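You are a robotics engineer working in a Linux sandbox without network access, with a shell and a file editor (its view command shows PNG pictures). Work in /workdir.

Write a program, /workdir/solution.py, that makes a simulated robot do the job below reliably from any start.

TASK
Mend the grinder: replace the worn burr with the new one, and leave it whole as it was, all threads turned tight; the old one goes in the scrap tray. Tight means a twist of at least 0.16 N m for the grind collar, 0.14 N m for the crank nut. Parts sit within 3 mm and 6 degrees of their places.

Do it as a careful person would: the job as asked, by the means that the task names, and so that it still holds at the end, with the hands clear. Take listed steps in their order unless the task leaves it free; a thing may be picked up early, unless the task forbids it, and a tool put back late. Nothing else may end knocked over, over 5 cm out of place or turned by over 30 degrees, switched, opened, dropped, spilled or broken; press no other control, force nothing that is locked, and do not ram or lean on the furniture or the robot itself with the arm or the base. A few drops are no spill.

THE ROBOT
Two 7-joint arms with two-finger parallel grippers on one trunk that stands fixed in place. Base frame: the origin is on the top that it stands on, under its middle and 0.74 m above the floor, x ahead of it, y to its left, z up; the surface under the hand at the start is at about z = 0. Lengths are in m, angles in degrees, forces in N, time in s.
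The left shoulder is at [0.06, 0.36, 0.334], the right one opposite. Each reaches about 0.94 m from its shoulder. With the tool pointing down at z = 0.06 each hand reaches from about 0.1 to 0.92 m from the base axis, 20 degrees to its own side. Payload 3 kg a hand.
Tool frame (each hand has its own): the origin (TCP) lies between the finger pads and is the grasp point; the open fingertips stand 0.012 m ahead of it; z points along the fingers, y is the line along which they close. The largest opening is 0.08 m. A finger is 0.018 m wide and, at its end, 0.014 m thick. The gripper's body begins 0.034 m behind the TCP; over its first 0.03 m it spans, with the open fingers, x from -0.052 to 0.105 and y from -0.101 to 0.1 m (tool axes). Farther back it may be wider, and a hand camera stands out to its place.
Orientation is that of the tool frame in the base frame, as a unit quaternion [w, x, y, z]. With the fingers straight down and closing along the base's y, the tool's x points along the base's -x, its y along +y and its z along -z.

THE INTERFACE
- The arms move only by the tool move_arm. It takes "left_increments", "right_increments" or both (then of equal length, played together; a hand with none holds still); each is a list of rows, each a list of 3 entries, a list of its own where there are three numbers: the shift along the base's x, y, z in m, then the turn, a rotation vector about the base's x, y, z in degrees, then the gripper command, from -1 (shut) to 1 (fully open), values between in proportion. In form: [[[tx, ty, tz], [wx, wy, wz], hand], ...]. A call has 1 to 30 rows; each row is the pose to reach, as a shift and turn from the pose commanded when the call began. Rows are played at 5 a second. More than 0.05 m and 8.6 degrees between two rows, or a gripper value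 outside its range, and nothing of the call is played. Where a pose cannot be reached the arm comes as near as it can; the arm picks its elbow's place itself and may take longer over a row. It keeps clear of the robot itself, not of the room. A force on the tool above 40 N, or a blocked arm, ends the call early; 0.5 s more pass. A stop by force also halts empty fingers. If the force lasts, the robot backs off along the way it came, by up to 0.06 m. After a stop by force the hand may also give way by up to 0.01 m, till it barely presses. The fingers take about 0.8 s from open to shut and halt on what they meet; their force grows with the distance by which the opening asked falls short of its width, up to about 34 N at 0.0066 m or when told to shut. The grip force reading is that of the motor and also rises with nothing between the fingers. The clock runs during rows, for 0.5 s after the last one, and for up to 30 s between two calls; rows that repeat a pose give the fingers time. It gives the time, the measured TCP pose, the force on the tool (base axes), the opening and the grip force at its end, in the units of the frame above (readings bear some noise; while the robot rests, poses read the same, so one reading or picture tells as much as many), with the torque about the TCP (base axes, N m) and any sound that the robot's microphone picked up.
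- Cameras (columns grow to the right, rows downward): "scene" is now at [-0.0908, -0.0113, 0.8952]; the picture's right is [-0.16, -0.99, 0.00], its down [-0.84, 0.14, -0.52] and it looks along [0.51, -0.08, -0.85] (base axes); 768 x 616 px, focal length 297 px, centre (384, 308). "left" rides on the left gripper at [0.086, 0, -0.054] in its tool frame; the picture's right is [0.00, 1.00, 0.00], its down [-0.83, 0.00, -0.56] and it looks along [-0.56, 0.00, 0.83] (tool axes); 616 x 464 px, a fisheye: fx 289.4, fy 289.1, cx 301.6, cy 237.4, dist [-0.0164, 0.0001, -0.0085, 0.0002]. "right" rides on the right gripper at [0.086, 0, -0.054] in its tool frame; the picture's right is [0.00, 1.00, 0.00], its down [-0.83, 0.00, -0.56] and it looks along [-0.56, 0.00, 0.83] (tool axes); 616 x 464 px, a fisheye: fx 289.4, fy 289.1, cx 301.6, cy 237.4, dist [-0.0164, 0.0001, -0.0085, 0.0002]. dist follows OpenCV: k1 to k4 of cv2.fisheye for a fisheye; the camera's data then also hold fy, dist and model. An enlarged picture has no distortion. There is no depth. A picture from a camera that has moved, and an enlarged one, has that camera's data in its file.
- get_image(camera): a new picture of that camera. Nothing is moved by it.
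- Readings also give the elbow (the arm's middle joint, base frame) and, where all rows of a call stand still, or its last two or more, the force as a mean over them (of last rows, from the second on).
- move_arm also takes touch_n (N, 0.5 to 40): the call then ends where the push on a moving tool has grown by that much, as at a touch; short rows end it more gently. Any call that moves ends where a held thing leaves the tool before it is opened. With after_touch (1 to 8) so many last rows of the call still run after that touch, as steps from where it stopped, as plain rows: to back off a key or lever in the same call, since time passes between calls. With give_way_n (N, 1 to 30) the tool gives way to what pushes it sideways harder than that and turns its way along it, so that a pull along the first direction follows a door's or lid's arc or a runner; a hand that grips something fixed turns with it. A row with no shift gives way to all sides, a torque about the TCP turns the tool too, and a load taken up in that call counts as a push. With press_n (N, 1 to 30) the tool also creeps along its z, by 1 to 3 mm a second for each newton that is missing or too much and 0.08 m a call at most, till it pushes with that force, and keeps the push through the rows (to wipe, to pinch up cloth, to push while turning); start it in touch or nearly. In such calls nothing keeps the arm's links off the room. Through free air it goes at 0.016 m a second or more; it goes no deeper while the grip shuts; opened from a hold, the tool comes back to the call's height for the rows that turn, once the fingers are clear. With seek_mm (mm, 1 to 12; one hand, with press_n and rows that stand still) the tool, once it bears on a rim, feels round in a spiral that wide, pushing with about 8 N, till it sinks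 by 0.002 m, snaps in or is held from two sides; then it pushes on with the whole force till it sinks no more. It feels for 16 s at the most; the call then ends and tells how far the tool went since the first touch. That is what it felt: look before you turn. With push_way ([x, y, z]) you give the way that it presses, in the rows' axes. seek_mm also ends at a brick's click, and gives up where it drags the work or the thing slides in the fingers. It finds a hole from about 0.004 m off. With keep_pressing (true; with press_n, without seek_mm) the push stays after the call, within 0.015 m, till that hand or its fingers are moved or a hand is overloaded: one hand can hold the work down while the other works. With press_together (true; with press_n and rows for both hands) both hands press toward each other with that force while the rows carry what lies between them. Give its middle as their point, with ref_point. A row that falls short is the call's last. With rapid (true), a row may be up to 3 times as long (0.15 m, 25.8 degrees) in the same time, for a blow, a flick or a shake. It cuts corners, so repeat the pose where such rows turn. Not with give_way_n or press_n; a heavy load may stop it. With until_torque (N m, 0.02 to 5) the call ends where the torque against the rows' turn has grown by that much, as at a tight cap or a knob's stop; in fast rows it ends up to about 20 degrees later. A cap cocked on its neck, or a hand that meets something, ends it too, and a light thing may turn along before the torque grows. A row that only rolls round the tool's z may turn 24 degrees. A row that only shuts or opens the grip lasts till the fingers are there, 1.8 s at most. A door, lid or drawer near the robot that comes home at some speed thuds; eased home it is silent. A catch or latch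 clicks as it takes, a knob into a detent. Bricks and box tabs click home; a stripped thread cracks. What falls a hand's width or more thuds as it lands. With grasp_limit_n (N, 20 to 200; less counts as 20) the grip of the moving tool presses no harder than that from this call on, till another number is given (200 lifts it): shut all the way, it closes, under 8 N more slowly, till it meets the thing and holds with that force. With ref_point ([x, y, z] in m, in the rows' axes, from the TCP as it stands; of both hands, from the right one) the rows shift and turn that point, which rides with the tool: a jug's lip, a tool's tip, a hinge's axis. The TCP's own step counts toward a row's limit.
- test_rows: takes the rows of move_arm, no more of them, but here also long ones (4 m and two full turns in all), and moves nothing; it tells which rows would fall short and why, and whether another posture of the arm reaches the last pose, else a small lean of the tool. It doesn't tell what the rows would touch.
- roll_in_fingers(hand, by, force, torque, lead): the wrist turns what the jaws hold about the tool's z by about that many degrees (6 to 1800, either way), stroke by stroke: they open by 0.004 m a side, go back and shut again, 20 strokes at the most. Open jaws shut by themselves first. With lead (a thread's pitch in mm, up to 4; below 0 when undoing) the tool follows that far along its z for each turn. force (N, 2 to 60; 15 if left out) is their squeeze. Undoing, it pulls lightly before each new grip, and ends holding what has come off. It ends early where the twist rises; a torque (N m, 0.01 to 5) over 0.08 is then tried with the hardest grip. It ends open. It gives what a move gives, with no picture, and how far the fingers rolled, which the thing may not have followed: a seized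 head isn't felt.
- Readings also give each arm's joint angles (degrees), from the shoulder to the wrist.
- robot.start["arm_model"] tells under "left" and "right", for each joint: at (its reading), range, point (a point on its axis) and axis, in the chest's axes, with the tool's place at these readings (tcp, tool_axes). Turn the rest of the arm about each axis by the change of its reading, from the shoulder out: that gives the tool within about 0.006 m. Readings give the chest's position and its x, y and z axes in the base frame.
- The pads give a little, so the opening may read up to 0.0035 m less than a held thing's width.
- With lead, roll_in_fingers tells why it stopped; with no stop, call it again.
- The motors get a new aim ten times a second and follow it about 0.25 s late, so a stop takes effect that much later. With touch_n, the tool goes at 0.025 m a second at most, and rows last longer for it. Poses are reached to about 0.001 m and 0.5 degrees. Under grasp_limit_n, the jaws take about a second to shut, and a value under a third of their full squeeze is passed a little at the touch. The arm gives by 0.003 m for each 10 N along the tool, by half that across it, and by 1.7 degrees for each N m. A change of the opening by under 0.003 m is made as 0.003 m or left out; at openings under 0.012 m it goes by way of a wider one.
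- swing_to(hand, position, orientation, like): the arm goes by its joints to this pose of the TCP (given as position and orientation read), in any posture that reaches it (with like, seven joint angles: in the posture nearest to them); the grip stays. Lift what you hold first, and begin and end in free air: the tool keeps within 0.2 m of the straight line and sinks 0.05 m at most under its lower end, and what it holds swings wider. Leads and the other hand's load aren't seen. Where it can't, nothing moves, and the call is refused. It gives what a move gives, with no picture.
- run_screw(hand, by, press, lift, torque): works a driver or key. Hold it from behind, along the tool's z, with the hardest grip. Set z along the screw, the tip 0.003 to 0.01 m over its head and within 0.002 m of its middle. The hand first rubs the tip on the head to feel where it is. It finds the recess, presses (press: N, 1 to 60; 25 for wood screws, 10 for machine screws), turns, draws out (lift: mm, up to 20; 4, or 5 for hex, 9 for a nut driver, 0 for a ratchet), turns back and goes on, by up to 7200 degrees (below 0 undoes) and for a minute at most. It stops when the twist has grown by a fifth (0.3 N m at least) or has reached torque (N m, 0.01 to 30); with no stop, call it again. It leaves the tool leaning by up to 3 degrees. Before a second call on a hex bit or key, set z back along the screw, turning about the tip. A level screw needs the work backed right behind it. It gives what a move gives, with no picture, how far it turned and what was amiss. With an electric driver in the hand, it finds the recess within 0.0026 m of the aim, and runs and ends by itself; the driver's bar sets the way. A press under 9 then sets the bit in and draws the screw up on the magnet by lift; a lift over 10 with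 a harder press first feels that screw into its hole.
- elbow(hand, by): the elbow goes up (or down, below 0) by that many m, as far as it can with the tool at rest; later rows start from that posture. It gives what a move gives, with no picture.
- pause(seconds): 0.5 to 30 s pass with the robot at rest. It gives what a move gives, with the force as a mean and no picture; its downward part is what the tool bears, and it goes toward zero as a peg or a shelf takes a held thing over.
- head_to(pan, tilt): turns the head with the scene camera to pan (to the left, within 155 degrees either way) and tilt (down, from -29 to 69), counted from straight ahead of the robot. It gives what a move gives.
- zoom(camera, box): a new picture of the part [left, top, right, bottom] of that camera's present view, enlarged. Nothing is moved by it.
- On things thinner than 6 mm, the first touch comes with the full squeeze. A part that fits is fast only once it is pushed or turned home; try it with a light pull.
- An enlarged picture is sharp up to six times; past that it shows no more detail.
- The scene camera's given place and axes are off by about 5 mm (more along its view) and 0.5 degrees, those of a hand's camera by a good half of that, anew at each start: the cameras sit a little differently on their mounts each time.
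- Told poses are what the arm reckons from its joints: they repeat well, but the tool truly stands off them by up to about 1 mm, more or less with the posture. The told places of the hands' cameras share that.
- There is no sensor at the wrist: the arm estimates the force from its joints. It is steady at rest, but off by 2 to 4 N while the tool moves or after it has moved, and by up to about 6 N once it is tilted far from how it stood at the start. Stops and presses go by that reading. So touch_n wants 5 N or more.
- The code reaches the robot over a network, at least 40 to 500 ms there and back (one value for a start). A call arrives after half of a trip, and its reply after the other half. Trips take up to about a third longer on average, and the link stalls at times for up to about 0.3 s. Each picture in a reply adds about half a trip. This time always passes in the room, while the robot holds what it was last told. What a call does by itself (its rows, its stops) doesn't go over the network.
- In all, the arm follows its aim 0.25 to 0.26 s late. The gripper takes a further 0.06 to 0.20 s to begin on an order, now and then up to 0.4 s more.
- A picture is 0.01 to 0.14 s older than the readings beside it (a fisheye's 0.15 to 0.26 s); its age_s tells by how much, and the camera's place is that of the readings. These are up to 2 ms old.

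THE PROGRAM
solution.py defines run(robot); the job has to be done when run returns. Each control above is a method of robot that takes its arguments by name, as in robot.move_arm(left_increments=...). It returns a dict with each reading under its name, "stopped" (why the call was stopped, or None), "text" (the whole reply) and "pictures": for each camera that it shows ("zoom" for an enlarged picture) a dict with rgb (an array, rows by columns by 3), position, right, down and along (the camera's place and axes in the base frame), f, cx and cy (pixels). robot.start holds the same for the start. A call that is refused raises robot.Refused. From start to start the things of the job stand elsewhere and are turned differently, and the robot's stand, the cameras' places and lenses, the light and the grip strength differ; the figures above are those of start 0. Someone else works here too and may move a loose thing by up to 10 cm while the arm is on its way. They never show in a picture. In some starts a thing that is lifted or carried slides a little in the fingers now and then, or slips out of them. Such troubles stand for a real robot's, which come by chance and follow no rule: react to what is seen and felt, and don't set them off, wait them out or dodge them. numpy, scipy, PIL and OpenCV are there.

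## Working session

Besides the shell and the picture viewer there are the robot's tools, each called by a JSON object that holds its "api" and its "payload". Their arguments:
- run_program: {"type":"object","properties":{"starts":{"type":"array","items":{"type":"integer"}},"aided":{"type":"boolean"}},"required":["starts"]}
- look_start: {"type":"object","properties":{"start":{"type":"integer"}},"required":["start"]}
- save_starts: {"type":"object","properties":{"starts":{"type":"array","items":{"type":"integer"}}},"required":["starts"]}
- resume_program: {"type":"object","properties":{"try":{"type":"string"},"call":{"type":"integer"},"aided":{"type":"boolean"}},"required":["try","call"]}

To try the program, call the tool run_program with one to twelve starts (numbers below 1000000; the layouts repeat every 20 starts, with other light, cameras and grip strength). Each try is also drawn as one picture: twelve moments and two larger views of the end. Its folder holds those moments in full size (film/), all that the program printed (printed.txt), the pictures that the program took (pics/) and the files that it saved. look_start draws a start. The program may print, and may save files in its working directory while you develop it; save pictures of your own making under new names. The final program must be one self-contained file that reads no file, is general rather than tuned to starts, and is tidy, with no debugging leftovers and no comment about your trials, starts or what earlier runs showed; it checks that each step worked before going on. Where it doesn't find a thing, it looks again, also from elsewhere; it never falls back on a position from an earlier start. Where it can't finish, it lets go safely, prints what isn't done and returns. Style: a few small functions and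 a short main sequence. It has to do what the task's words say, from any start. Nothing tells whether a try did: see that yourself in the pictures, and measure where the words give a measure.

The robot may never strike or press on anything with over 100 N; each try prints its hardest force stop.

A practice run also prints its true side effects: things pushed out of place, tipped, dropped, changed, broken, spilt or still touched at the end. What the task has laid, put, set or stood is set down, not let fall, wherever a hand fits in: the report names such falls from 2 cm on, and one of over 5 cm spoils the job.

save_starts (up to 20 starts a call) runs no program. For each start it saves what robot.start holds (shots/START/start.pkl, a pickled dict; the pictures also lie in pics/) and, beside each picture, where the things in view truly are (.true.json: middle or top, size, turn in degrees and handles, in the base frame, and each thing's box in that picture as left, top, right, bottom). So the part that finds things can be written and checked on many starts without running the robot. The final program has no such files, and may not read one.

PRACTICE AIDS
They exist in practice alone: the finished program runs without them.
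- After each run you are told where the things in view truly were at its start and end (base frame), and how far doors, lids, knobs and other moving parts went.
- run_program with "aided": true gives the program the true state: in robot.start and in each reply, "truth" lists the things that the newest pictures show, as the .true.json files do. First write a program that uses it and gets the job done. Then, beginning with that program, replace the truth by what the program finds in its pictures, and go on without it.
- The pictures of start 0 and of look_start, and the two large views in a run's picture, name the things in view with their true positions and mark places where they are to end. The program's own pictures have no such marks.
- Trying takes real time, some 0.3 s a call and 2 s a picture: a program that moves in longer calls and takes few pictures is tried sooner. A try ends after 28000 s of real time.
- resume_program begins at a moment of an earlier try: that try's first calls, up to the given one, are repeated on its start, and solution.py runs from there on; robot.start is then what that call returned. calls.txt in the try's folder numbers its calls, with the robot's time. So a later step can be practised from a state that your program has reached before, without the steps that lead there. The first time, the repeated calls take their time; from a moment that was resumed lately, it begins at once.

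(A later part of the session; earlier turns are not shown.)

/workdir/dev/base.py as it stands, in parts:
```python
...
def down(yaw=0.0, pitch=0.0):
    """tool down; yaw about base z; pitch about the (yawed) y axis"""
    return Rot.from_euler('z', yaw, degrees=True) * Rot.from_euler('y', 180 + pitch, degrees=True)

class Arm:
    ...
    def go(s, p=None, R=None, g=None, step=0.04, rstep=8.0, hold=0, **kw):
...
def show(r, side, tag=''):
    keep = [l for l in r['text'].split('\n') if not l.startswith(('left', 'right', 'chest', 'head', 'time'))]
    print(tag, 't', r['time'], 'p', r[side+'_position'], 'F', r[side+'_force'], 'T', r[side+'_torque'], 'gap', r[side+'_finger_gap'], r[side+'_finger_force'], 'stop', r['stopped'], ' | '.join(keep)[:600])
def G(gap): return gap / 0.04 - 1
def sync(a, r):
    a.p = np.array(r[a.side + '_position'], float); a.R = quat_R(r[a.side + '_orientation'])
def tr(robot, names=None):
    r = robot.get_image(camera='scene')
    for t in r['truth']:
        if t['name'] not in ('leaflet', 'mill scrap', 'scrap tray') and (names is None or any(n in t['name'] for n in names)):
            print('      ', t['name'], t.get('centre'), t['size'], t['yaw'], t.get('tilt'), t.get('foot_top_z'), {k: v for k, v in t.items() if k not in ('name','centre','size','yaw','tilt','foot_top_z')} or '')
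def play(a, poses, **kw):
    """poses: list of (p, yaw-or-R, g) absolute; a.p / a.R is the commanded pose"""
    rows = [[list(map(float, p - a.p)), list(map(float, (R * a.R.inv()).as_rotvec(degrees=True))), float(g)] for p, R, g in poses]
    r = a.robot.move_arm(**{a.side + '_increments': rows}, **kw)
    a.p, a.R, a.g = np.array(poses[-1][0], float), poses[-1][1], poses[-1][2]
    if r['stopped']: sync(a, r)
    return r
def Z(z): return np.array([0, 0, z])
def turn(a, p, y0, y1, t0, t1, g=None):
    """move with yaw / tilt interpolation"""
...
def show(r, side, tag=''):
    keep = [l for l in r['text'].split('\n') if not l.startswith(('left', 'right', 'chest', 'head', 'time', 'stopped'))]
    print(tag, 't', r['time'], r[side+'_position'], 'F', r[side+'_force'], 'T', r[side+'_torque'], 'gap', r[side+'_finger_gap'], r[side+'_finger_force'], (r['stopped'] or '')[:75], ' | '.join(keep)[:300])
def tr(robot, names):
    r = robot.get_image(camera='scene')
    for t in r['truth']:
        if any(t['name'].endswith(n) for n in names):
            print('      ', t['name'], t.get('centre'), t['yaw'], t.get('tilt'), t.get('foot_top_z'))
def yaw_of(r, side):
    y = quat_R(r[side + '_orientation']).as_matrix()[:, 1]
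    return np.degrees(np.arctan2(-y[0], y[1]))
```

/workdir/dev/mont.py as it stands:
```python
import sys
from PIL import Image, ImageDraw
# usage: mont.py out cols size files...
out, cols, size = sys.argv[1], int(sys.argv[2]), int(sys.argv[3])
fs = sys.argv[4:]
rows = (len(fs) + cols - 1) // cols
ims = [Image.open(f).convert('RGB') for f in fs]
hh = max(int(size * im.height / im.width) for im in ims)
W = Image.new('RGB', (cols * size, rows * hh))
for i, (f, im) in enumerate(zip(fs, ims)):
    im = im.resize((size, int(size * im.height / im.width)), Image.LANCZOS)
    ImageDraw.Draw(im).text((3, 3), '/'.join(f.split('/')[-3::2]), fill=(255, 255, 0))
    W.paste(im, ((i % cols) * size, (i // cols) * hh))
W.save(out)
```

View /tmp/m1.png

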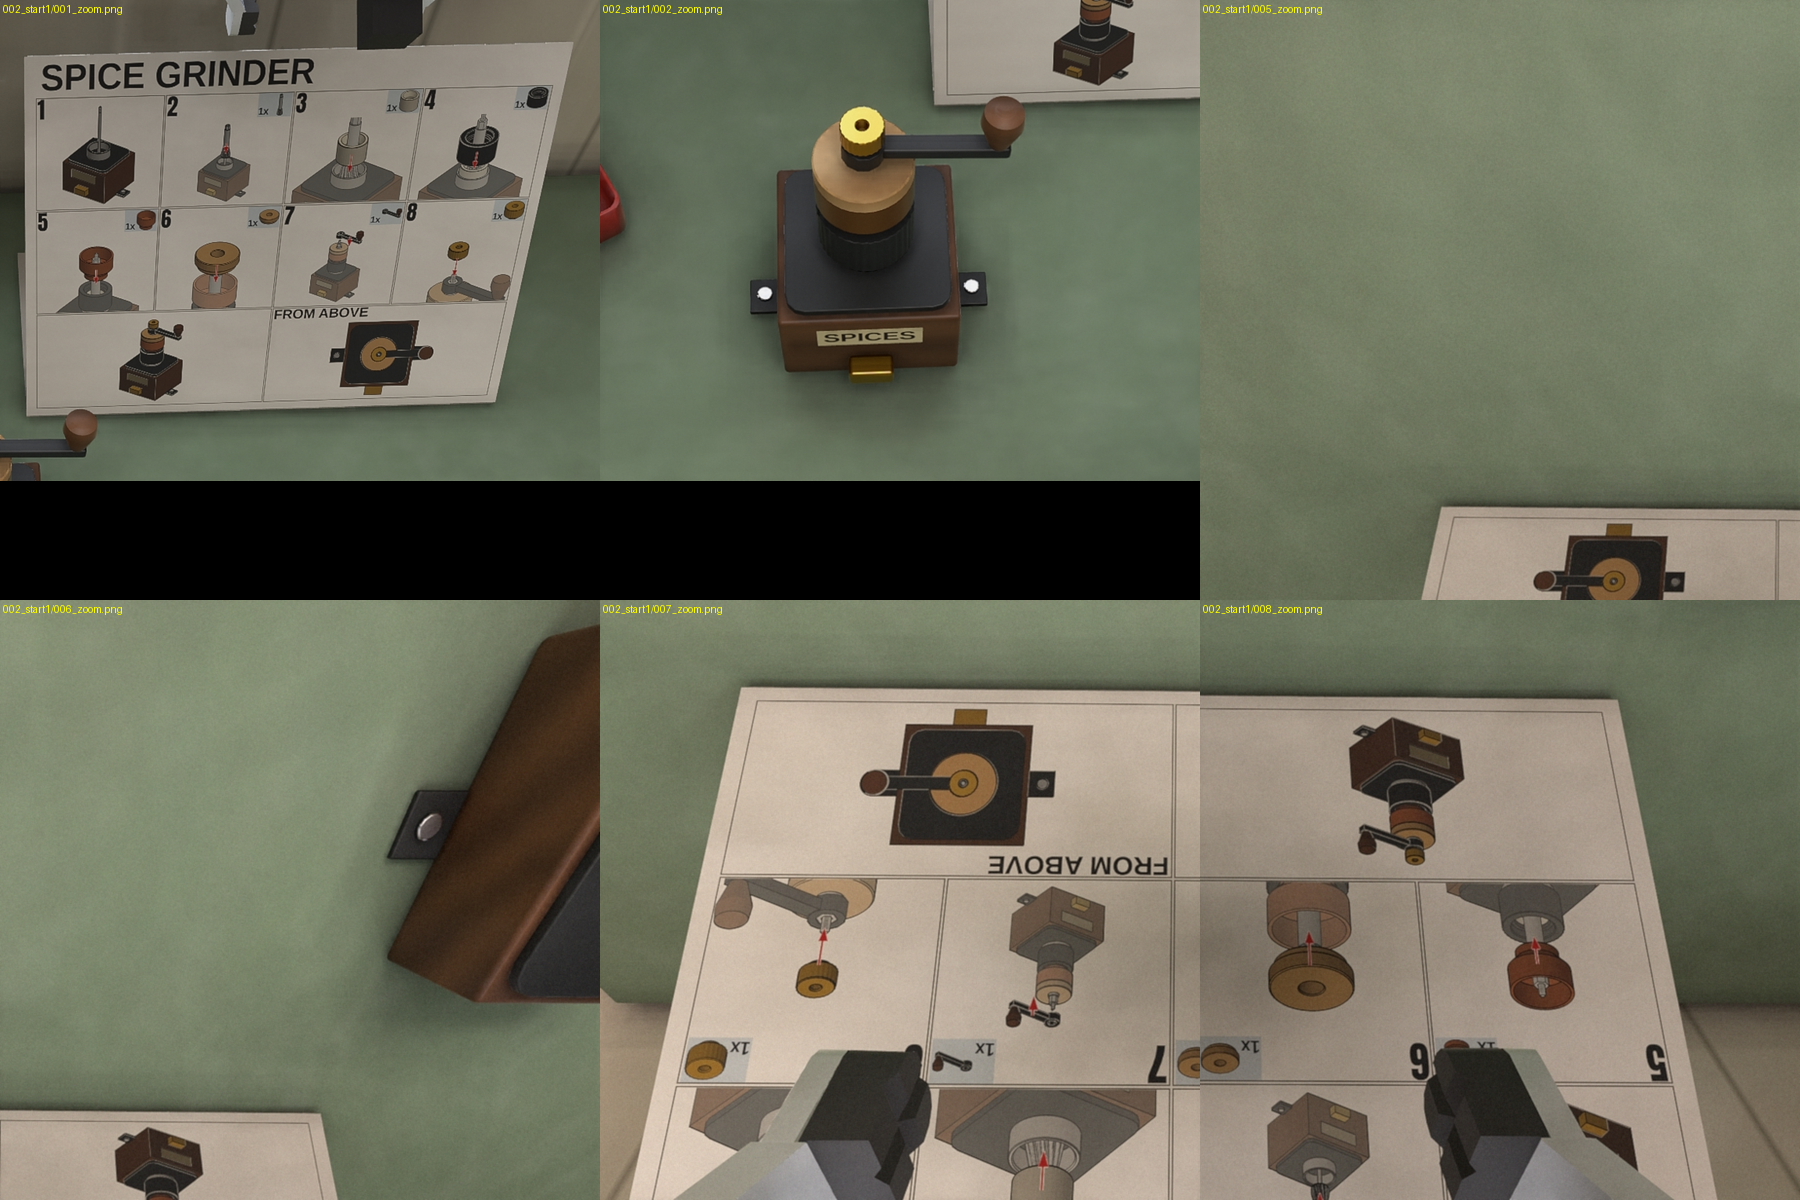

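View /tmp/m2.png

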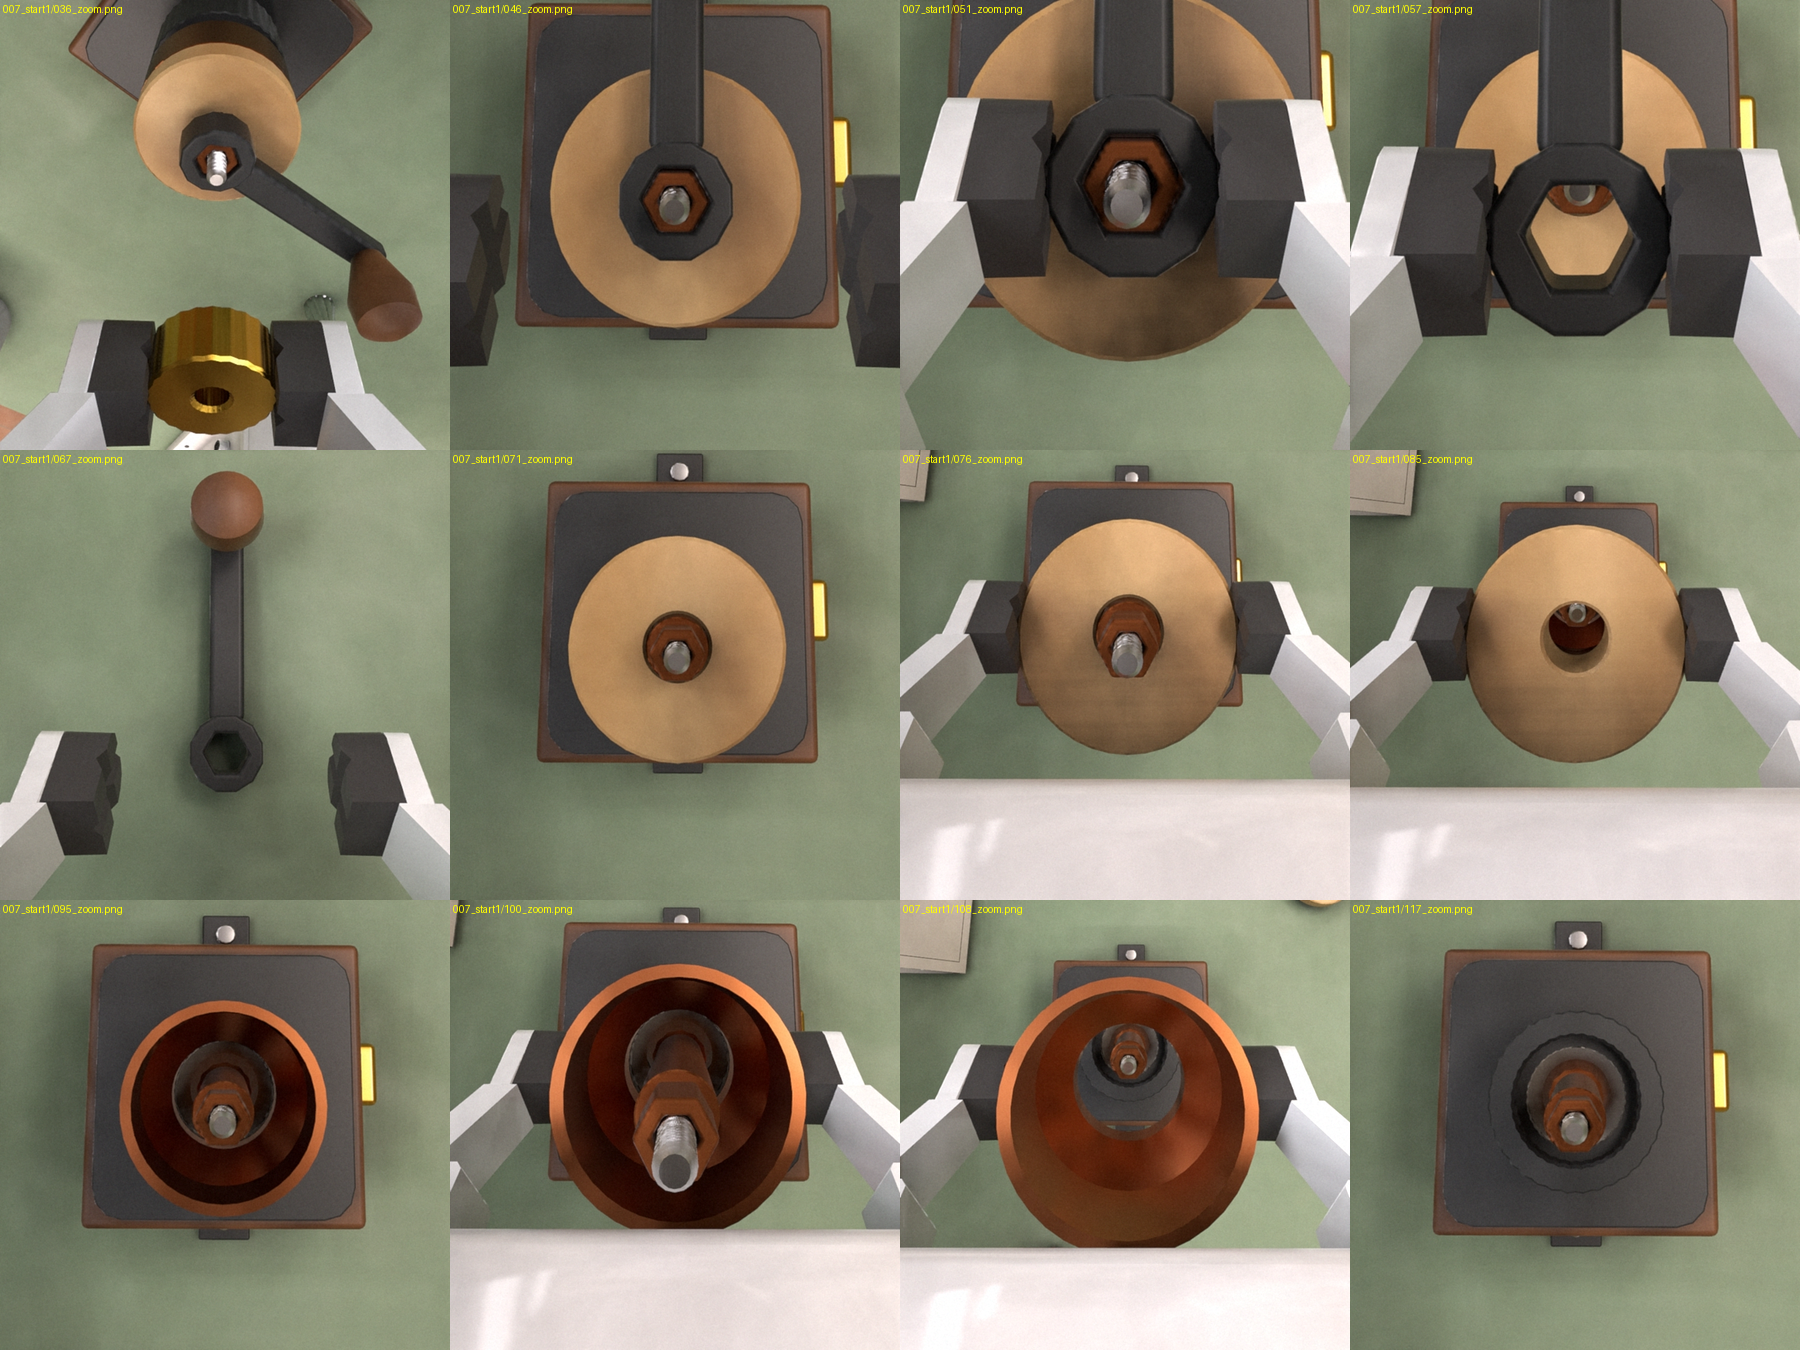

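```bash
cd /workdir && python3 dev/mont.py /tmp/m1.png 5 380 runs/008_start1/pics/*zoom.png runs/010_start1/pics/*zoom.png runs/014_start1/pics/*zoom.png runs/015_start1/pics/*zoom.png && python3 dev/mont.py /tmp/m2.png 5 380 runs/003_start1/pics/*zoom.png runs/005_start1/pics/*zoom.png
```

```text
(no output)
```

View /tmp/m1.png

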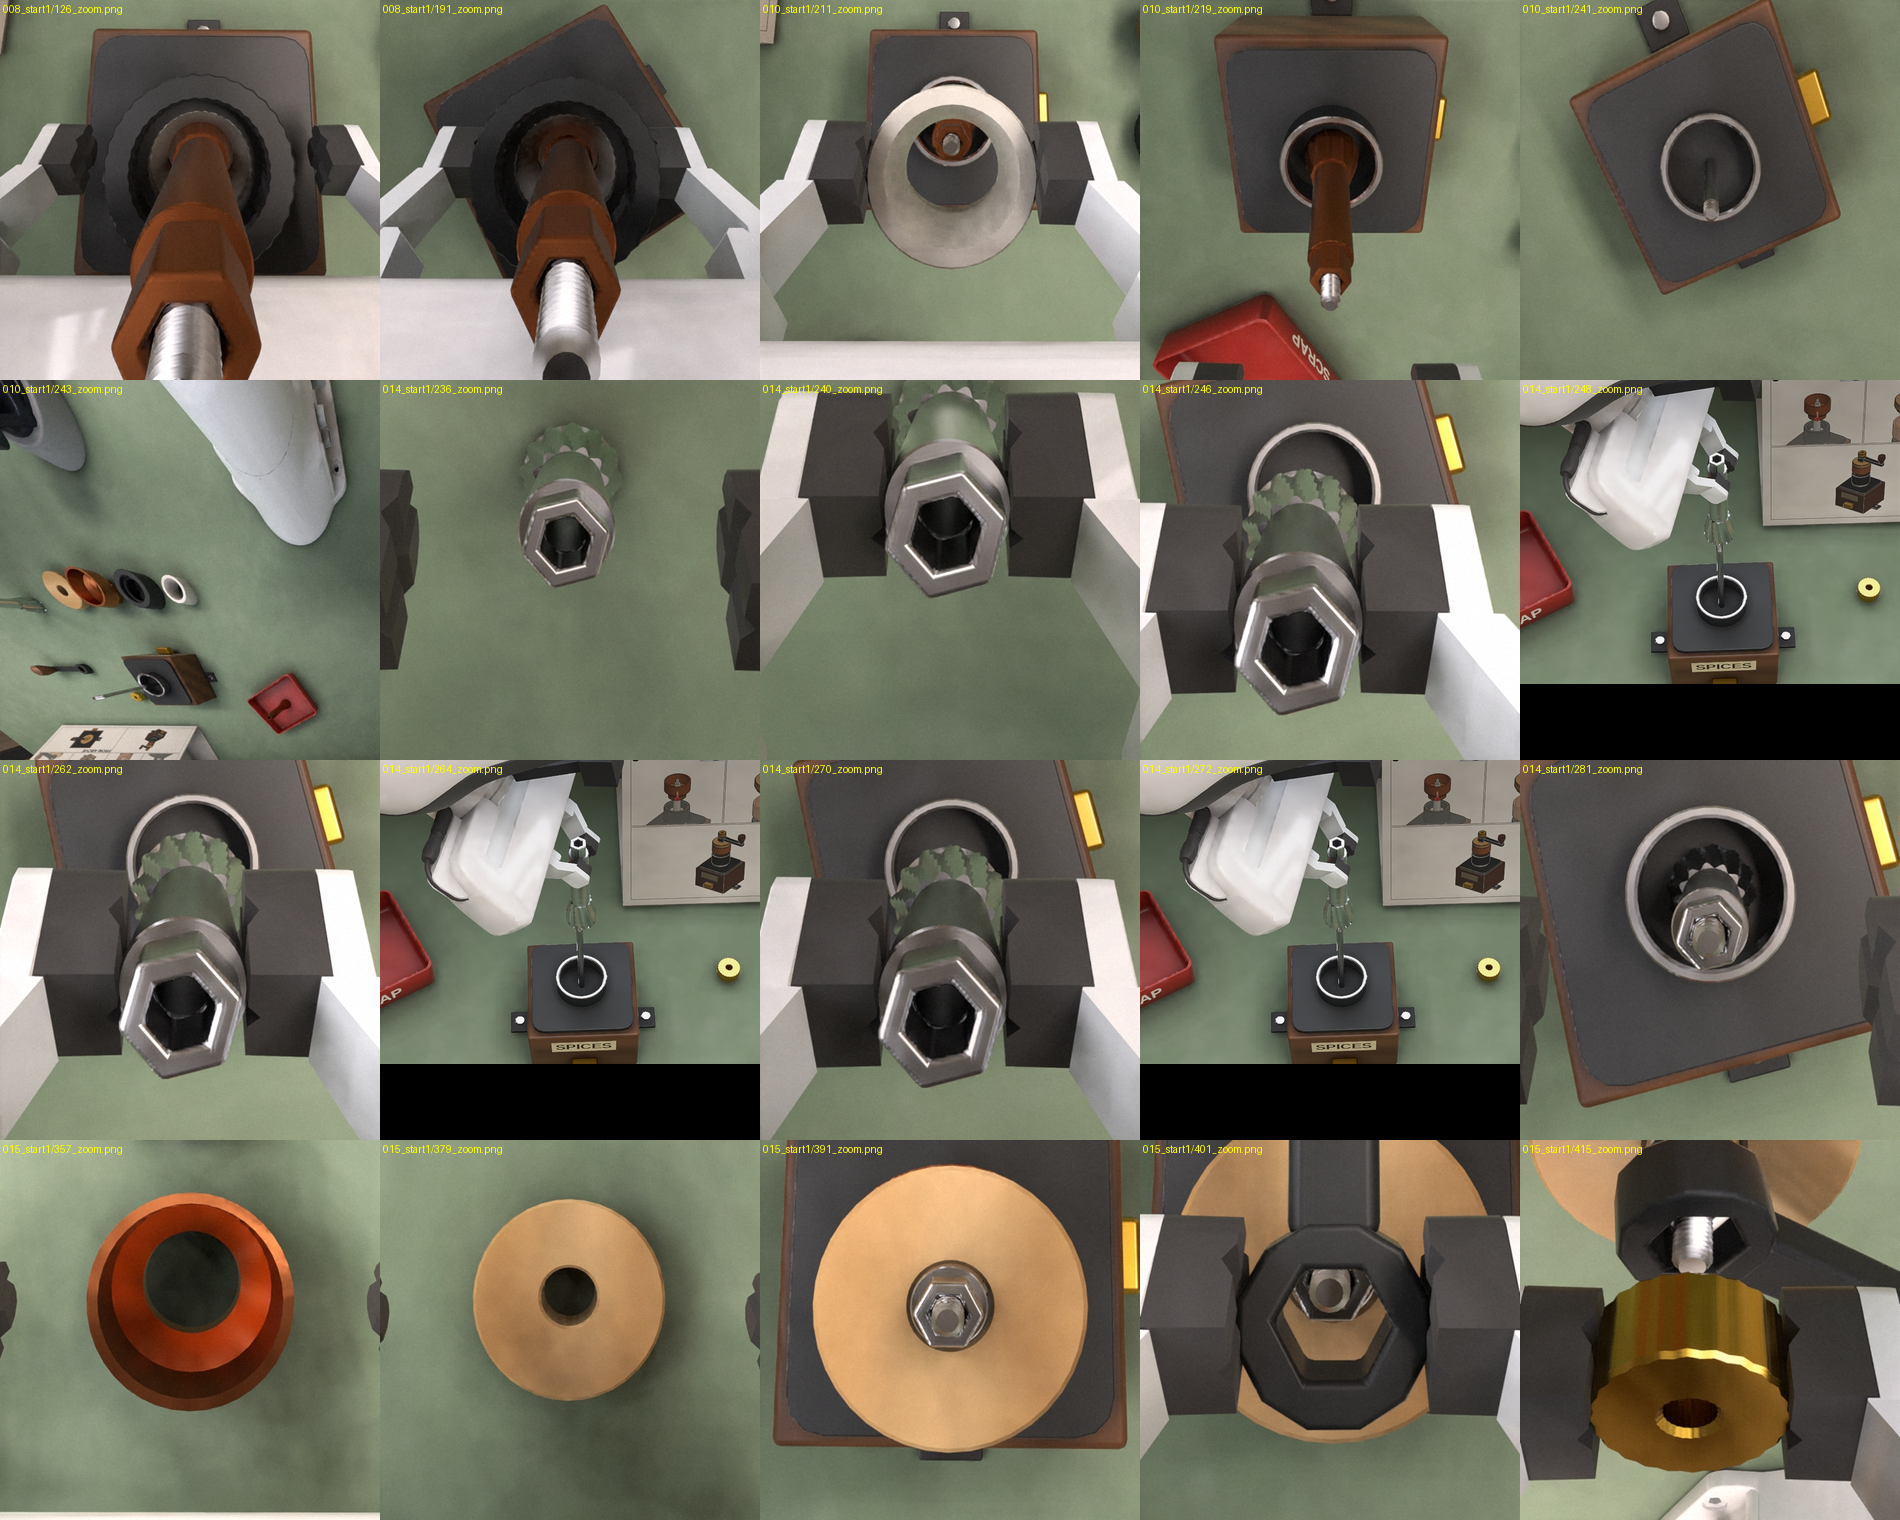

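View /tmp/m2.png

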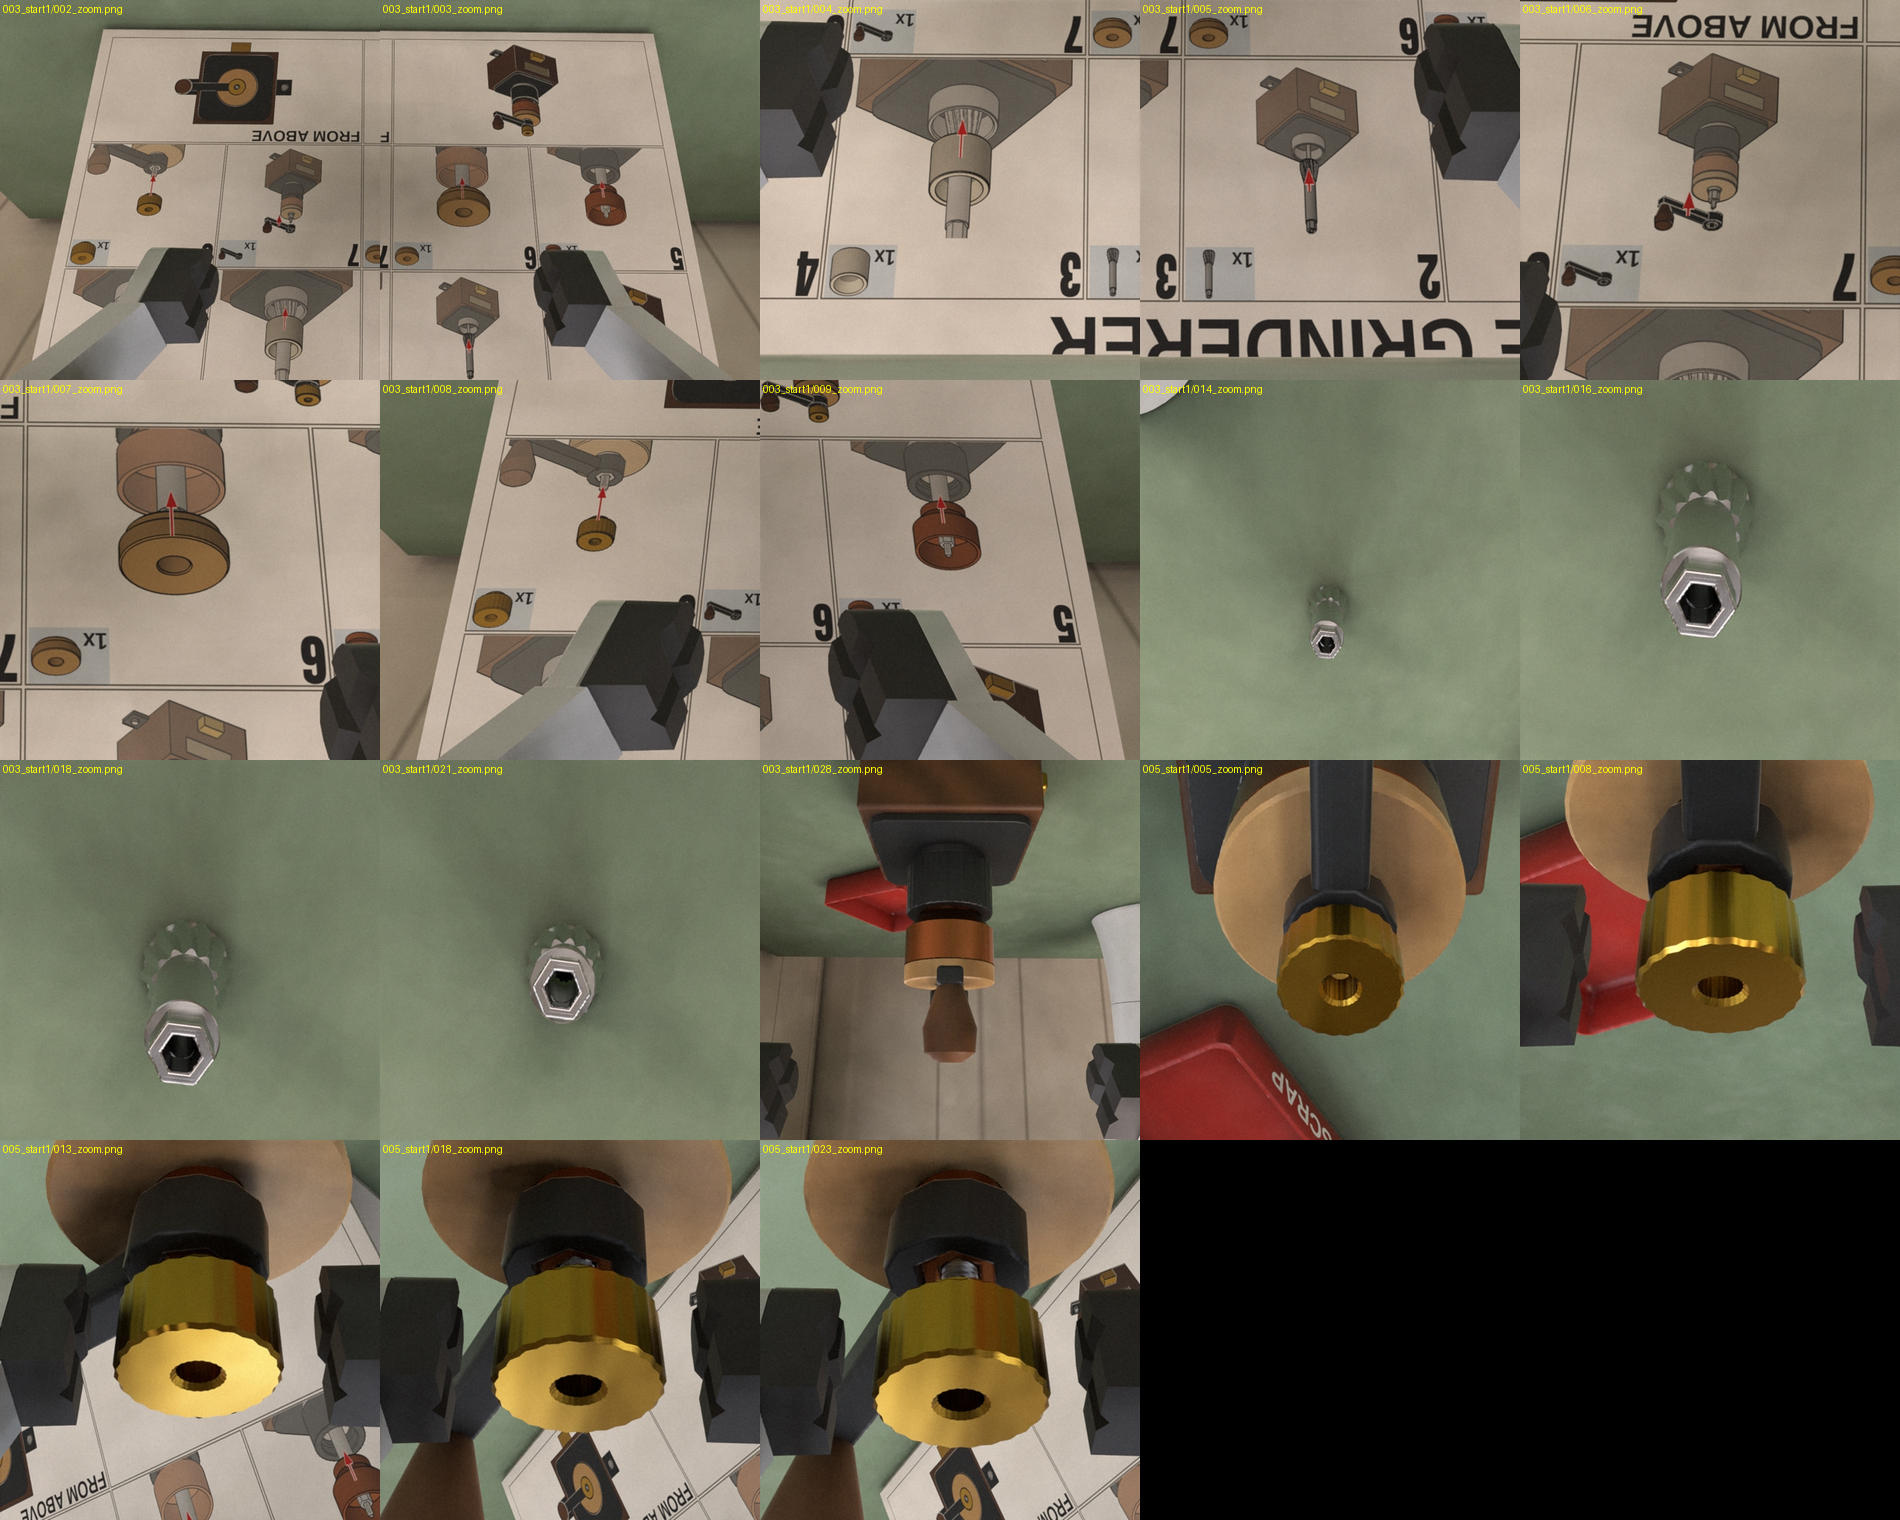

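```bash
cd /workdir && sed -n '325,385p' runs/015_start1/calls.txt | cut -c1-150
```

```text
325 518.6 s get_image
326 520.7 s move_arm
327 522.5 s move_arm
328 522.7 s get_image
329 522.9 s zoom
330 524.0 s move_arm
331 526.0 s move_arm
332 528.0 s move_arm
333 530.0 s move_arm
334 531.0 s move_arm
335 534.0 s move_arm
336 534.1 s get_image
337 535.2 s move_arm
338 536.8 s move_arm
339 537.0 s get_image
340 537.2 s get_image
341 537.4 s zoom
342 539.5 s move_arm
343 541.5 s move_arm
344 542.7 s move_arm
345 544.2 s move_arm
346 546.4 s move_arm
347 548.5 s move_arm
348 549.5 s move_arm
349 549.6 s get_image
350 549.9 s get_image
351 550.0 s zoom
352 551.8 s move_arm
353 552.2 s get_image
354 553.5 s move_arm
355 554.7 s move_arm
356 554.9 s get_image
357 557.0 s move_arm
358 559.4 s move_arm
359 560.5 s move_arm
360 562.7 s move_arm
361 564.5 s move_arm
362 568.6 s move_arm
363 569.6 s move_arm
364 569.8 s get_image
365 570.0 s zoom
366 571.6 s move_arm
367 571.7 s get_image
368 574.6 s move_arm
369 574.8 s get_image
370 581.6 s move_arm
371 581.7 s get_image
372 589.0 s move_arm
373 596.8 s move_arm
374 604.7 s move_arm
375 612.4 s move_arm
376 619.5 s move_arm
377 626.3 s move_arm
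378 626.5 s get_image
379 632.1 s move_arm
```

```bash
cd /workdir && cat > dev/e1.py <<'E'
def run(robot):
    R = Arm(robot, 'right'); R.g = -1
    c = np.array([0.37, 0.0, 0.0])
    S = lambda r, t: show(r, 'right', t)
    R.p = c + Z(0.212); R.R = down(90, 45)
    for off in ([0, 0], [0, -0.001], [0, 0.001], [0.001, 0], [-0.001, 0]):
        o = c + np.array(off + [0])
        print('offset', off)
        R.go(o + Z(0.2), down(90, 45), step=0.01)
        r = R.go(o + Z(0.178), touch_n=6); S(r, ' touch'); tr(robot, ['crank', 'new burr'])
        if r['right_position'][2] > 0.187:
            rows = [[[0, 0, 0], [0, 0, 0], -1]] * 4
            r = robot.move_arm(right_increments=rows, press_n=8, seek_mm=3, push_way=[0, 0, -1]); S(r, ' seek'); sync(R, r)
            tr(robot, ['crank', 'new burr'])
        R.go(R.p + Z(0.2 - R.p[2]), step=0.01)
    for off in ([0, 0], [0, -0.001], [0, 0.001], [0.001, 0], [-0.001, 0]):
        o = c + np.array(off + [0])
        print('offset', off)
        R.go(o + Z(0.2), down(90, 45), step=0.01)
        r = R.go(o + Z(0.178), touch_n=6); S(r, ' touch')
        if r['right_position'][2] > 0.187:
            z = r['right_position'][2] - 0.002
            P = [(o + np.array([np.cos(a), np.sin(a), 0]) * 0.0015 * min(1, a / 6) + Z(z), down(90 + 3 * np.sin(a * 1.5), 45), -1) for a in np.arange(1, 21) * np.pi / 4]
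            r = play(R, P + [(o + Z(z), down(90, 45), -1)]); S(r, ' wiggle')
            r = R.go(o + Z(0.178), touch_n=6); S(r, ' touch')
            tr(robot, ['crank', 'new burr'])
        R.go(R.p + Z(0.2 - R.p[2]), step=0.01)
E
cat dev/base.py dev/e1.py > solution.py
```

```text
(no output)
```

{"api": "resume_program", "payload": {"try": "runs/015_start1", "call": 351, "aided": true}}

```text
start 1: the program ran to its end; ended at 604 s after 43 calls; force stops 0; side effects: mill crank is still touched; picture: runs/016_start1/film.png
truly, at the start (base frame, m): new burr middle [0.223, -0.244, 0.052], turned 174.0 degrees; hopper cover middle [0.37, 0.0, 0.155], turned -90.0 degrees; grinder crank middle [0.37, -0.038, 0.188], turned -90.0 degrees; grind collar middle [0.37, 0.0, 0.101], turned -90.0 degrees; copper hopper middle [0.37, 0.0, 0.131], turned -90.0 degrees; crank nut middle [0.37, 0.0, 0.189], turned -90.0 degrees; mill scrap top [0.441, 0.25, 0.004], turned -62.0 degrees; leaflet middle [0.609, -0.261, 0.133], turned -90.0 degrees; scrap tray middle [0.441, 0.25, 0.018], turned -62.0 degrees
truly, at the end (base frame, m): new burr middle [0.37, 0.0, 0.128], turned -150.0 degrees; grinding ring middle [0.37, 0.0, 0.091], turned -90.0 degrees; hopper cover middle [0.37, 0.0, 0.155], turned -90.0 degrees; grinder crank middle [0.369, -0.038, 0.207], turned -90.0 degrees; grind collar middle [0.37, 0.0, 0.101], turned -114.0 degrees; copper hopper middle [0.37, 0.0, 0.131], turned -90.0 degrees; crank nut middle [0.421, -0.16, 0.008], turned -127.0 degrees; worn burr middle [0.441, 0.25, 0.056], turned -90.0 degrees; mill scrap top [0.441, 0.25, 0.004], turned -62.0 degrees; scrap tray middle [0.441, 0.25, 0.018], turned -62.0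 degrees; leaflet middle [0.609, -0.261, 0.133], turned -90.0 degrees
9]
       new burr [0.37, 0.0, 0.128] -150.0 0 [0.076, 0.18]
       grinder crank [0.37, -0.037, 0.19] -90.0 0 [0.168, 0.212]
offset [0.001, 0]
 touch t 568.5 [0.3703, 0.0002, 0.183] F [-2.8, -3.1, 1.7] T [0.06, -0.02, 0.23] gap 0.023 37.9 stopped in row 1 (right hand): the force on the tool changed by as much as  
       new burr [0.37, 0.0, 0.128] -150.0 0 [0.076, 0.18]
       grinder crank [0.37, -0.037, 0.19] -90.0 0 [0.168, 0.212]
offset [-0.001, 0]
 touch t 572.4 [0.3698, 0.0, 0.1829] F [-2.0, -0.5, 2.5] T [0.0, -0.13, 0.28] gap 0.023 38.0 stopped in row 1 (right hand): the force on the tool changed by as much as  
       new burr [0.37, 0.0, 0.128] -150.0 0 [0.076, 0.18]
       grinder crank [0.37, -0.037, 0.19] -89.0 0 [0.168, 0.212]
offset [0, 0]
 touch t 576.2 [0.3705, -0.0003, 0.183] F [-2.9, -0.1, 1.0] T [-0.08, -0.13, 0.19] gap 0.023 37.3 stopped in row 1 (right hand): the force on the tool changed by as much as  
offset [0, -0.001]
 touch t 579.8 [0.3702, -0.0007, 0.1828] F [-1.6, -2.1, 0.4] T [0.01, -0.11, 0.28] gap 0.023 38.0 stopped in row 1 (right hand): the force on the tool changed by as much as  
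offset [0, 0.001]
 touch t 582.9 [0.3691, 0.0012, 0.1949] F [-2.8, -0.3, 1.5] T [-0.12, -0.09, 0.28] gap 0.023 38.0 stopped in row 1 (right hand): the force on the tool changed by as much as  
 wiggle t 587.7 [0.3695, -0.0001, 0.1927] F [1.0, -1.8, 0.5] T [0.1, 0.2, 0.09] gap 0.023 37.8  
 touch t 589.1 [0.37, 0.0002, 0.1828] F [-1.8, -3.5, 3.5] T [0.23, -0.07, 0.2] gap 0.023 38.1 stopped in row 1 (right hand): the force on the tool changed by as much as  
       new burr [0.37, 0.0, 0.128] -151.0 0 [0.076, 0.18]
       grinder crank [0.37, -0.037, 0.19] -90.0 0 [0.168, 0.212]
offset [0.001, 0]
 touch t 592.5 [0.3709, 0.0001, 0.194] F [-1.6, -1.9, -0.5] T [-0.07, 0.12, 0.04] gap 0.023 38.3 stopped in row 1 (right hand): the force on the tool changed by as much as  
 wiggle t 597.4 [0.371, 0.0001, 0.1916] F [-3.5, 0.8, 0.9] T [-0.08, 0.0, 0.25] gap 0.023 38.5  
 touch t 598.8 [0.3706, 0.0002, 0.1828] F [-4.2, 0.1, 3.0] T [0.08, -0.15, 0.53] gap 0.023 38.6 stopped in row 1 (right hand): the force on the tool changed by as much as  
       new burr [0.37, 0.0, 0.128] -150.0 0 [0.076, 0.18]
       grinder crank [0.371, -0.037, 0.19] -90.0 0 [0.168, 0.212]
offset [-0.001, 0]
 touch t 602.6 [0.3702, -0.0004, 0.1828] F [-2.2, -1.5, 3.8] T [0.22, -0.09, 0.19] gap 0.0232 37.5 stopped in row 1 (right hand): the force on the tool changed by as much as
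```

```bash
cd /workdir; head -20 runs/016_start1/printed.txt | cut -c1-330
```

```text
offset [0, 0]
 touch t 552.8 [0.37, -0.0004, 0.1835] F [-1.5, -1.1, 1.0] T [-0.08, 0.05, 0.16] gap 0.023 37.8 stopped in row 1 (right hand): the force on the tool changed by as much as  
       new burr [0.37, 0.0, 0.128] -149.0 0 [0.076, 0.18]
       grinder crank [0.37, -0.038, 0.189] -89.0 1 [0.166, 0.213]
offset [0, -0.001]
 touch t 556.6 [0.3703, -0.0005, 0.1832] F [-1.8, -1.2, 1.6] T [-0.05, 0.0, 0.19] gap 0.023 37.7 stopped in row 1 (right hand): the force on the tool changed by as much as  
       new burr [0.37, 0.0, 0.128] -149.0 0 [0.076, 0.18]
       grinder crank [0.37, -0.038, 0.19] -89.0 0 [0.168, 0.212]
offset [0, 0.001]
 touch t 559.9 [0.3691, 0.0008, 0.195] F [-1.5, -1.3, 0.8] T [-0.14, 0.12, 0.15] gap 0.023 38.4 stopped in row 1 (right hand): the force on the tool changed by as much as  
       new burr [0.37, 0.0, 0.128] -149.0 0 [0.076, 0.18]
       grinder crank [0.369, -0.036, 0.202] -90.0 0 [0.18, 0.225]
 seek t 564.7 [0.3698, -0.0002, 0.183] F [-4.0, -1.7, 1.5] T [-0.03, -0.12, 0.34] gap 0.023 38.2 stopped in row 4 (right hand): it sank and bears again, or is held from two the right tool went since the first touch: [0.0002, -0.0014, -0.0119]
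       new burr [0.37, 0.0, 0.128] -150.0 0 [0.076, 0.18]
       grinder crank [0.37, -0.037, 0.19] -90.0 0 [0.168, 0.212]
offset [0.001, 0]
 touch t 568.5 [0.3703, 0.0002, 0.183] F [-2.8, -3.1, 1.7] T [0.06, -0.02, 0.23] gap 0.023 37.9 stopped in row 1 (right hand): the force on the tool changed by as much as  
       new burr [0.37, 0.0, 0.128] -150.0 0 [0.076, 0.18]
       grinder crank [0.37, -0.037, 0.19] -90.0 0 [0.168, 0.212]
offset [-0.001, 0]
```

```bash
cd /workdir
sed -n '350,358p' runs/016_start1/calls.txt
cat > dev/e1.py <<'E'
def run(robot):
    R = Arm(robot, 'right'); R.g = -1
    c = np.array([0.37, 0.0, 0.0]); nut = np.array([0.4205, -0.16, 0])
    S = lambda r, t: show(r, 'right', t)
    sync(R, robot.start)
    R.go(g=G(0.045)); R.go(c + Z(0.25), down(90, 45), step=0.025); tr(robot, ['crank', 'new burr'])
    turn(R, nut + Z(0.25), 90, 90, 45, 0); R.go(nut + Z(0.05)); R.go(nut + Z(0.0155), step=0.02); R.go(g=-1, hold=1)
    R.go(nut + Z(0.25)); turn(R, c + Z(0.25), 90, 210, 0, 0); R.go(c + Z(0.212), step=0.02)
    r = R.go(c + Z(0.195), touch_n=5); S(r, 'nut'); tr(robot, ['nut', 'crank'])
    z = r['right_position'][2]; op, sh = G(0.034), G(0.016)
    A, B, n = 210, -20, 10
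    for i in range(14):
        lead = (A - B) / 360 * 0.001
        if i:
            r = play(R, [(c + Z(z), down(B), op)] + [(c + Z(z), down(B + (A - B) * k / n), op) for k in range(1, n + 1)] + [(c + Z(z), down(A), op), (c + Z(z), down(A), sh)])
        m = n if i < 7 else 23
        push = 0.001 if i == 0 else 0
        r = play(R, [(c + Z(z - push - lead * k / m), down(A - (A - B) * k / m), sh) for k in range(1, m + 1)], **({'until_torque': 0.35} if i >= 7 else {}))
        S(r, 'stroke %d yaw %.1f' % (i, yaw_of(r, 'right'))); z = max(z - lead, 0.1965)
        tr(robot, ['nut', 'crank'])
        if r['stopped']: break
    y = yaw_of(r, 'right'); y += 360 * (y < -30)
    for k in range(1, 9):
        r = play(R, [(R.p, down(y - 3 * k), sh)] * 3); S(r, 'more %.1f -> %.1f' % (y - 3 * k, yaw_of(r, 'right'))); tr(robot, ['nut'])
    play(R, [(R.p, R.R, op)] * 3); R.go(R.p + Z(0.05)); tr(robot, ['nut', 'crank'])
E
cat dev/base.py dev/e1.py > solution.py
```

```text
350 549.9 s get_image
351 550.0 s zoom
352 551.2 s move_arm
353 552.8 s move_arm
354 553.0 s get_image
355 554.1 s move_arm
356 554.9 s move_arm
357 556.6 s move_arm
358 556.8 s get_image
```

{"api": "resume_program", "payload": {"try": "runs/016_start1", "call": 354, "aided": true}}

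```text
start 1: the program ran to its end; ended at 680 s after 63 calls; force stops 0; side effects: none; picture: runs/017_start1/film.png
truly, at the start (base frame, m): new burr middle [0.223, -0.244, 0.052], turned 174.0 degrees; hopper cover middle [0.37, 0.0, 0.155], turned -90.0 degrees; grinder crank middle [0.37, -0.038, 0.188], turned -90.0 degrees; grind collar middle [0.37, 0.0, 0.101], turned -90.0 degrees; copper hopper middle [0.37, 0.0, 0.131], turned -90.0 degrees; crank nut middle [0.37, 0.0, 0.189], turned -90.0 degrees; mill scrap top [0.441, 0.25, 0.004], turned -62.0 degrees; leaflet middle [0.609, -0.261, 0.133], turned -90.0 degrees; scrap tray middle [0.441, 0.25, 0.018], turned -62.0 degrees
truly, at the end (base frame, m): new burr middle [0.37, 0.0, 0.128], turned -150.0 degrees; hopper cover middle [0.37, 0.0, 0.155], turned -90.0 degrees; grinder crank middle [0.37, -0.038, 0.188], turned -90.0 degrees; grind collar middle [0.37, 0.0, 0.101], turned -114.0 degrees; copper hopper middle [0.37, 0.0, 0.131], turned -90.0 degrees; crank nut middle [0.37, 0.0, 0.189], turned 122.0 degrees; worn burr middle [0.441, 0.25, 0.056], turned -90.0 degrees; mill scrap top [0.441, 0.25, 0.004], turned -62.0 degrees; scrap tray middle [0.441, 0.25, 0.018], turned -62.0 degrees; leaflet middle [0.609, -0.261, 0.133], turned -90.0 degrees
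2 [0.3703, -0.0004, 0.1998] F [-2.7, -2.3, 2.4] T [0.12, -0.13, -0.01] gap 0.0232 36.3  
       grinder crank [0.37, -0.038, 0.188] -89.0 5 [0.162, 0.214]
       crank nut [0.37, 0.0, 0.191] -54.0 0 [0.183, 0.199]
stroke 8 yaw -20.2 t 646.5 [0.3696, -0.0003, 0.1989] F [-9.5, -4.0, 4.3] T [0.07, -0.1, 0.12] gap 0.0238 37.2  
       grinder crank [0.37, -0.038, 0.188] -89.0 5 [0.162, 0.214]
       crank nut [0.37, 0.0, 0.19] 77.0 0 [0.182, 0.198]
stroke 9 yaw -20.6 t 657.0 [0.3699, -0.0003, 0.1988] F [-9.4, -5.0, 4.9] T [0.2, -0.23, 0.09] gap 0.0238 38.1  
       grinder crank [0.371, -0.038, 0.188] -90.0 4 [0.162, 0.213]
       crank nut [0.37, 0.0, 0.189] -155.0 0 [0.181, 0.197]
stroke 10 yaw 119.5 t 665.6 [0.3701, -0.0004, 0.1985] F [-3.3, -0.4, -0.6] T [0.15, -0.13, 0.23] gap 0.0232 37.4 stopped in row 11 (right hand): the torque grew by the amount asked; the co 
       grinder crank [0.371, -0.038, 0.188] -90.0 3 [0.163, 0.213]
       crank nut [0.37, 0.0, 0.189] 122.0 0 [0.181, 0.197]
more 116.5 -> 117.0 t 667.0 [0.3699, -0.0002, 0.1985] F [-2.8, 0.4, -1.1] T [0.09, -0.11, 0.56] gap 0.0235 38.1  
       crank nut [0.37, 0.0, 0.189] 122.0 0 [0.181, 0.197]
more 113.5 -> 114.0 t 668.5 [0.3699, -0.0002, 0.1984] F [-2.4, -0.4, -0.1] T [0.05, -0.05, 0.49] gap 0.0238 38.4  
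       crank nut [0.37, 0.0, 0.189] 122.0 0 [0.181, 0.197]
more 110.5 -> 111.0 t 670.0 [0.3699, 0.0, 0.1984] F [-2.8, -0.4, -1.0] T [0.03, -0.15, 0.32] gap 0.0241 38.0  
       crank nut [0.37, 0.0, 0.189] 122.0 0 [0.181, 0.197]
more 107.5 -> 108.0 t 671.4 [0.37, -0.0004, 0.1984] F [-3.2, -1.3, -0.8] T [-0.02, -0.04, 0.25] gap 0.0241 38.1  
       crank nut [0.37, 0.0, 0.189] 122.0 0 [0.181, 0.197]
more 104.5 -> 105.0 t 672.8 [0.37, -0.0003, 0.1984] F [-2.3, -1.0, -0.1] T [-0.08, -0.01, 0.23] gap 0.0241 38.1  
       crank nut [0.37, 0.0, 0.189] 122.0 0 [0.181, 0.197]
more 101.5 -> 101.4 t 674.3 [0.37, -0.0002, 0.1984] F [-2.5, -1.2, 0.3] T [0.09, -0.05, 0.19] gap 0.0241 37.5  
       crank nut [0.37, 0.0, 0.189] 122.0 0 [0.181, 0.197]
more 98.5 -> 98.4 t 675.8 [0.37, -0.0001, 0.1984] F [-3.4, -1.8, 0.7] T [0.12, -0.12, 0.08] gap 0.0241 38.4  
       crank nut [0.37, 0.0, 0.189] 122.0 0 [0.181, 0.197]
more 95.5 -> 95.4 t 677.2 [0.37, -0.0007, 0.1984] F [-2.6, -1.2, 2.0] T [0.08, 0.0, -0.03] gap 0.0238 37.9  
       crank nut [0.37, 0.0, 0.189] 122.0 0 [0.181, 0.197]
       grinder crank [0.37, -0.038, 0.188] -90.0 3 [0.163, 0.213]
       crank nut [0.37, 0.0, 0.189] 122.0 0 [0.181, 0.197]
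```

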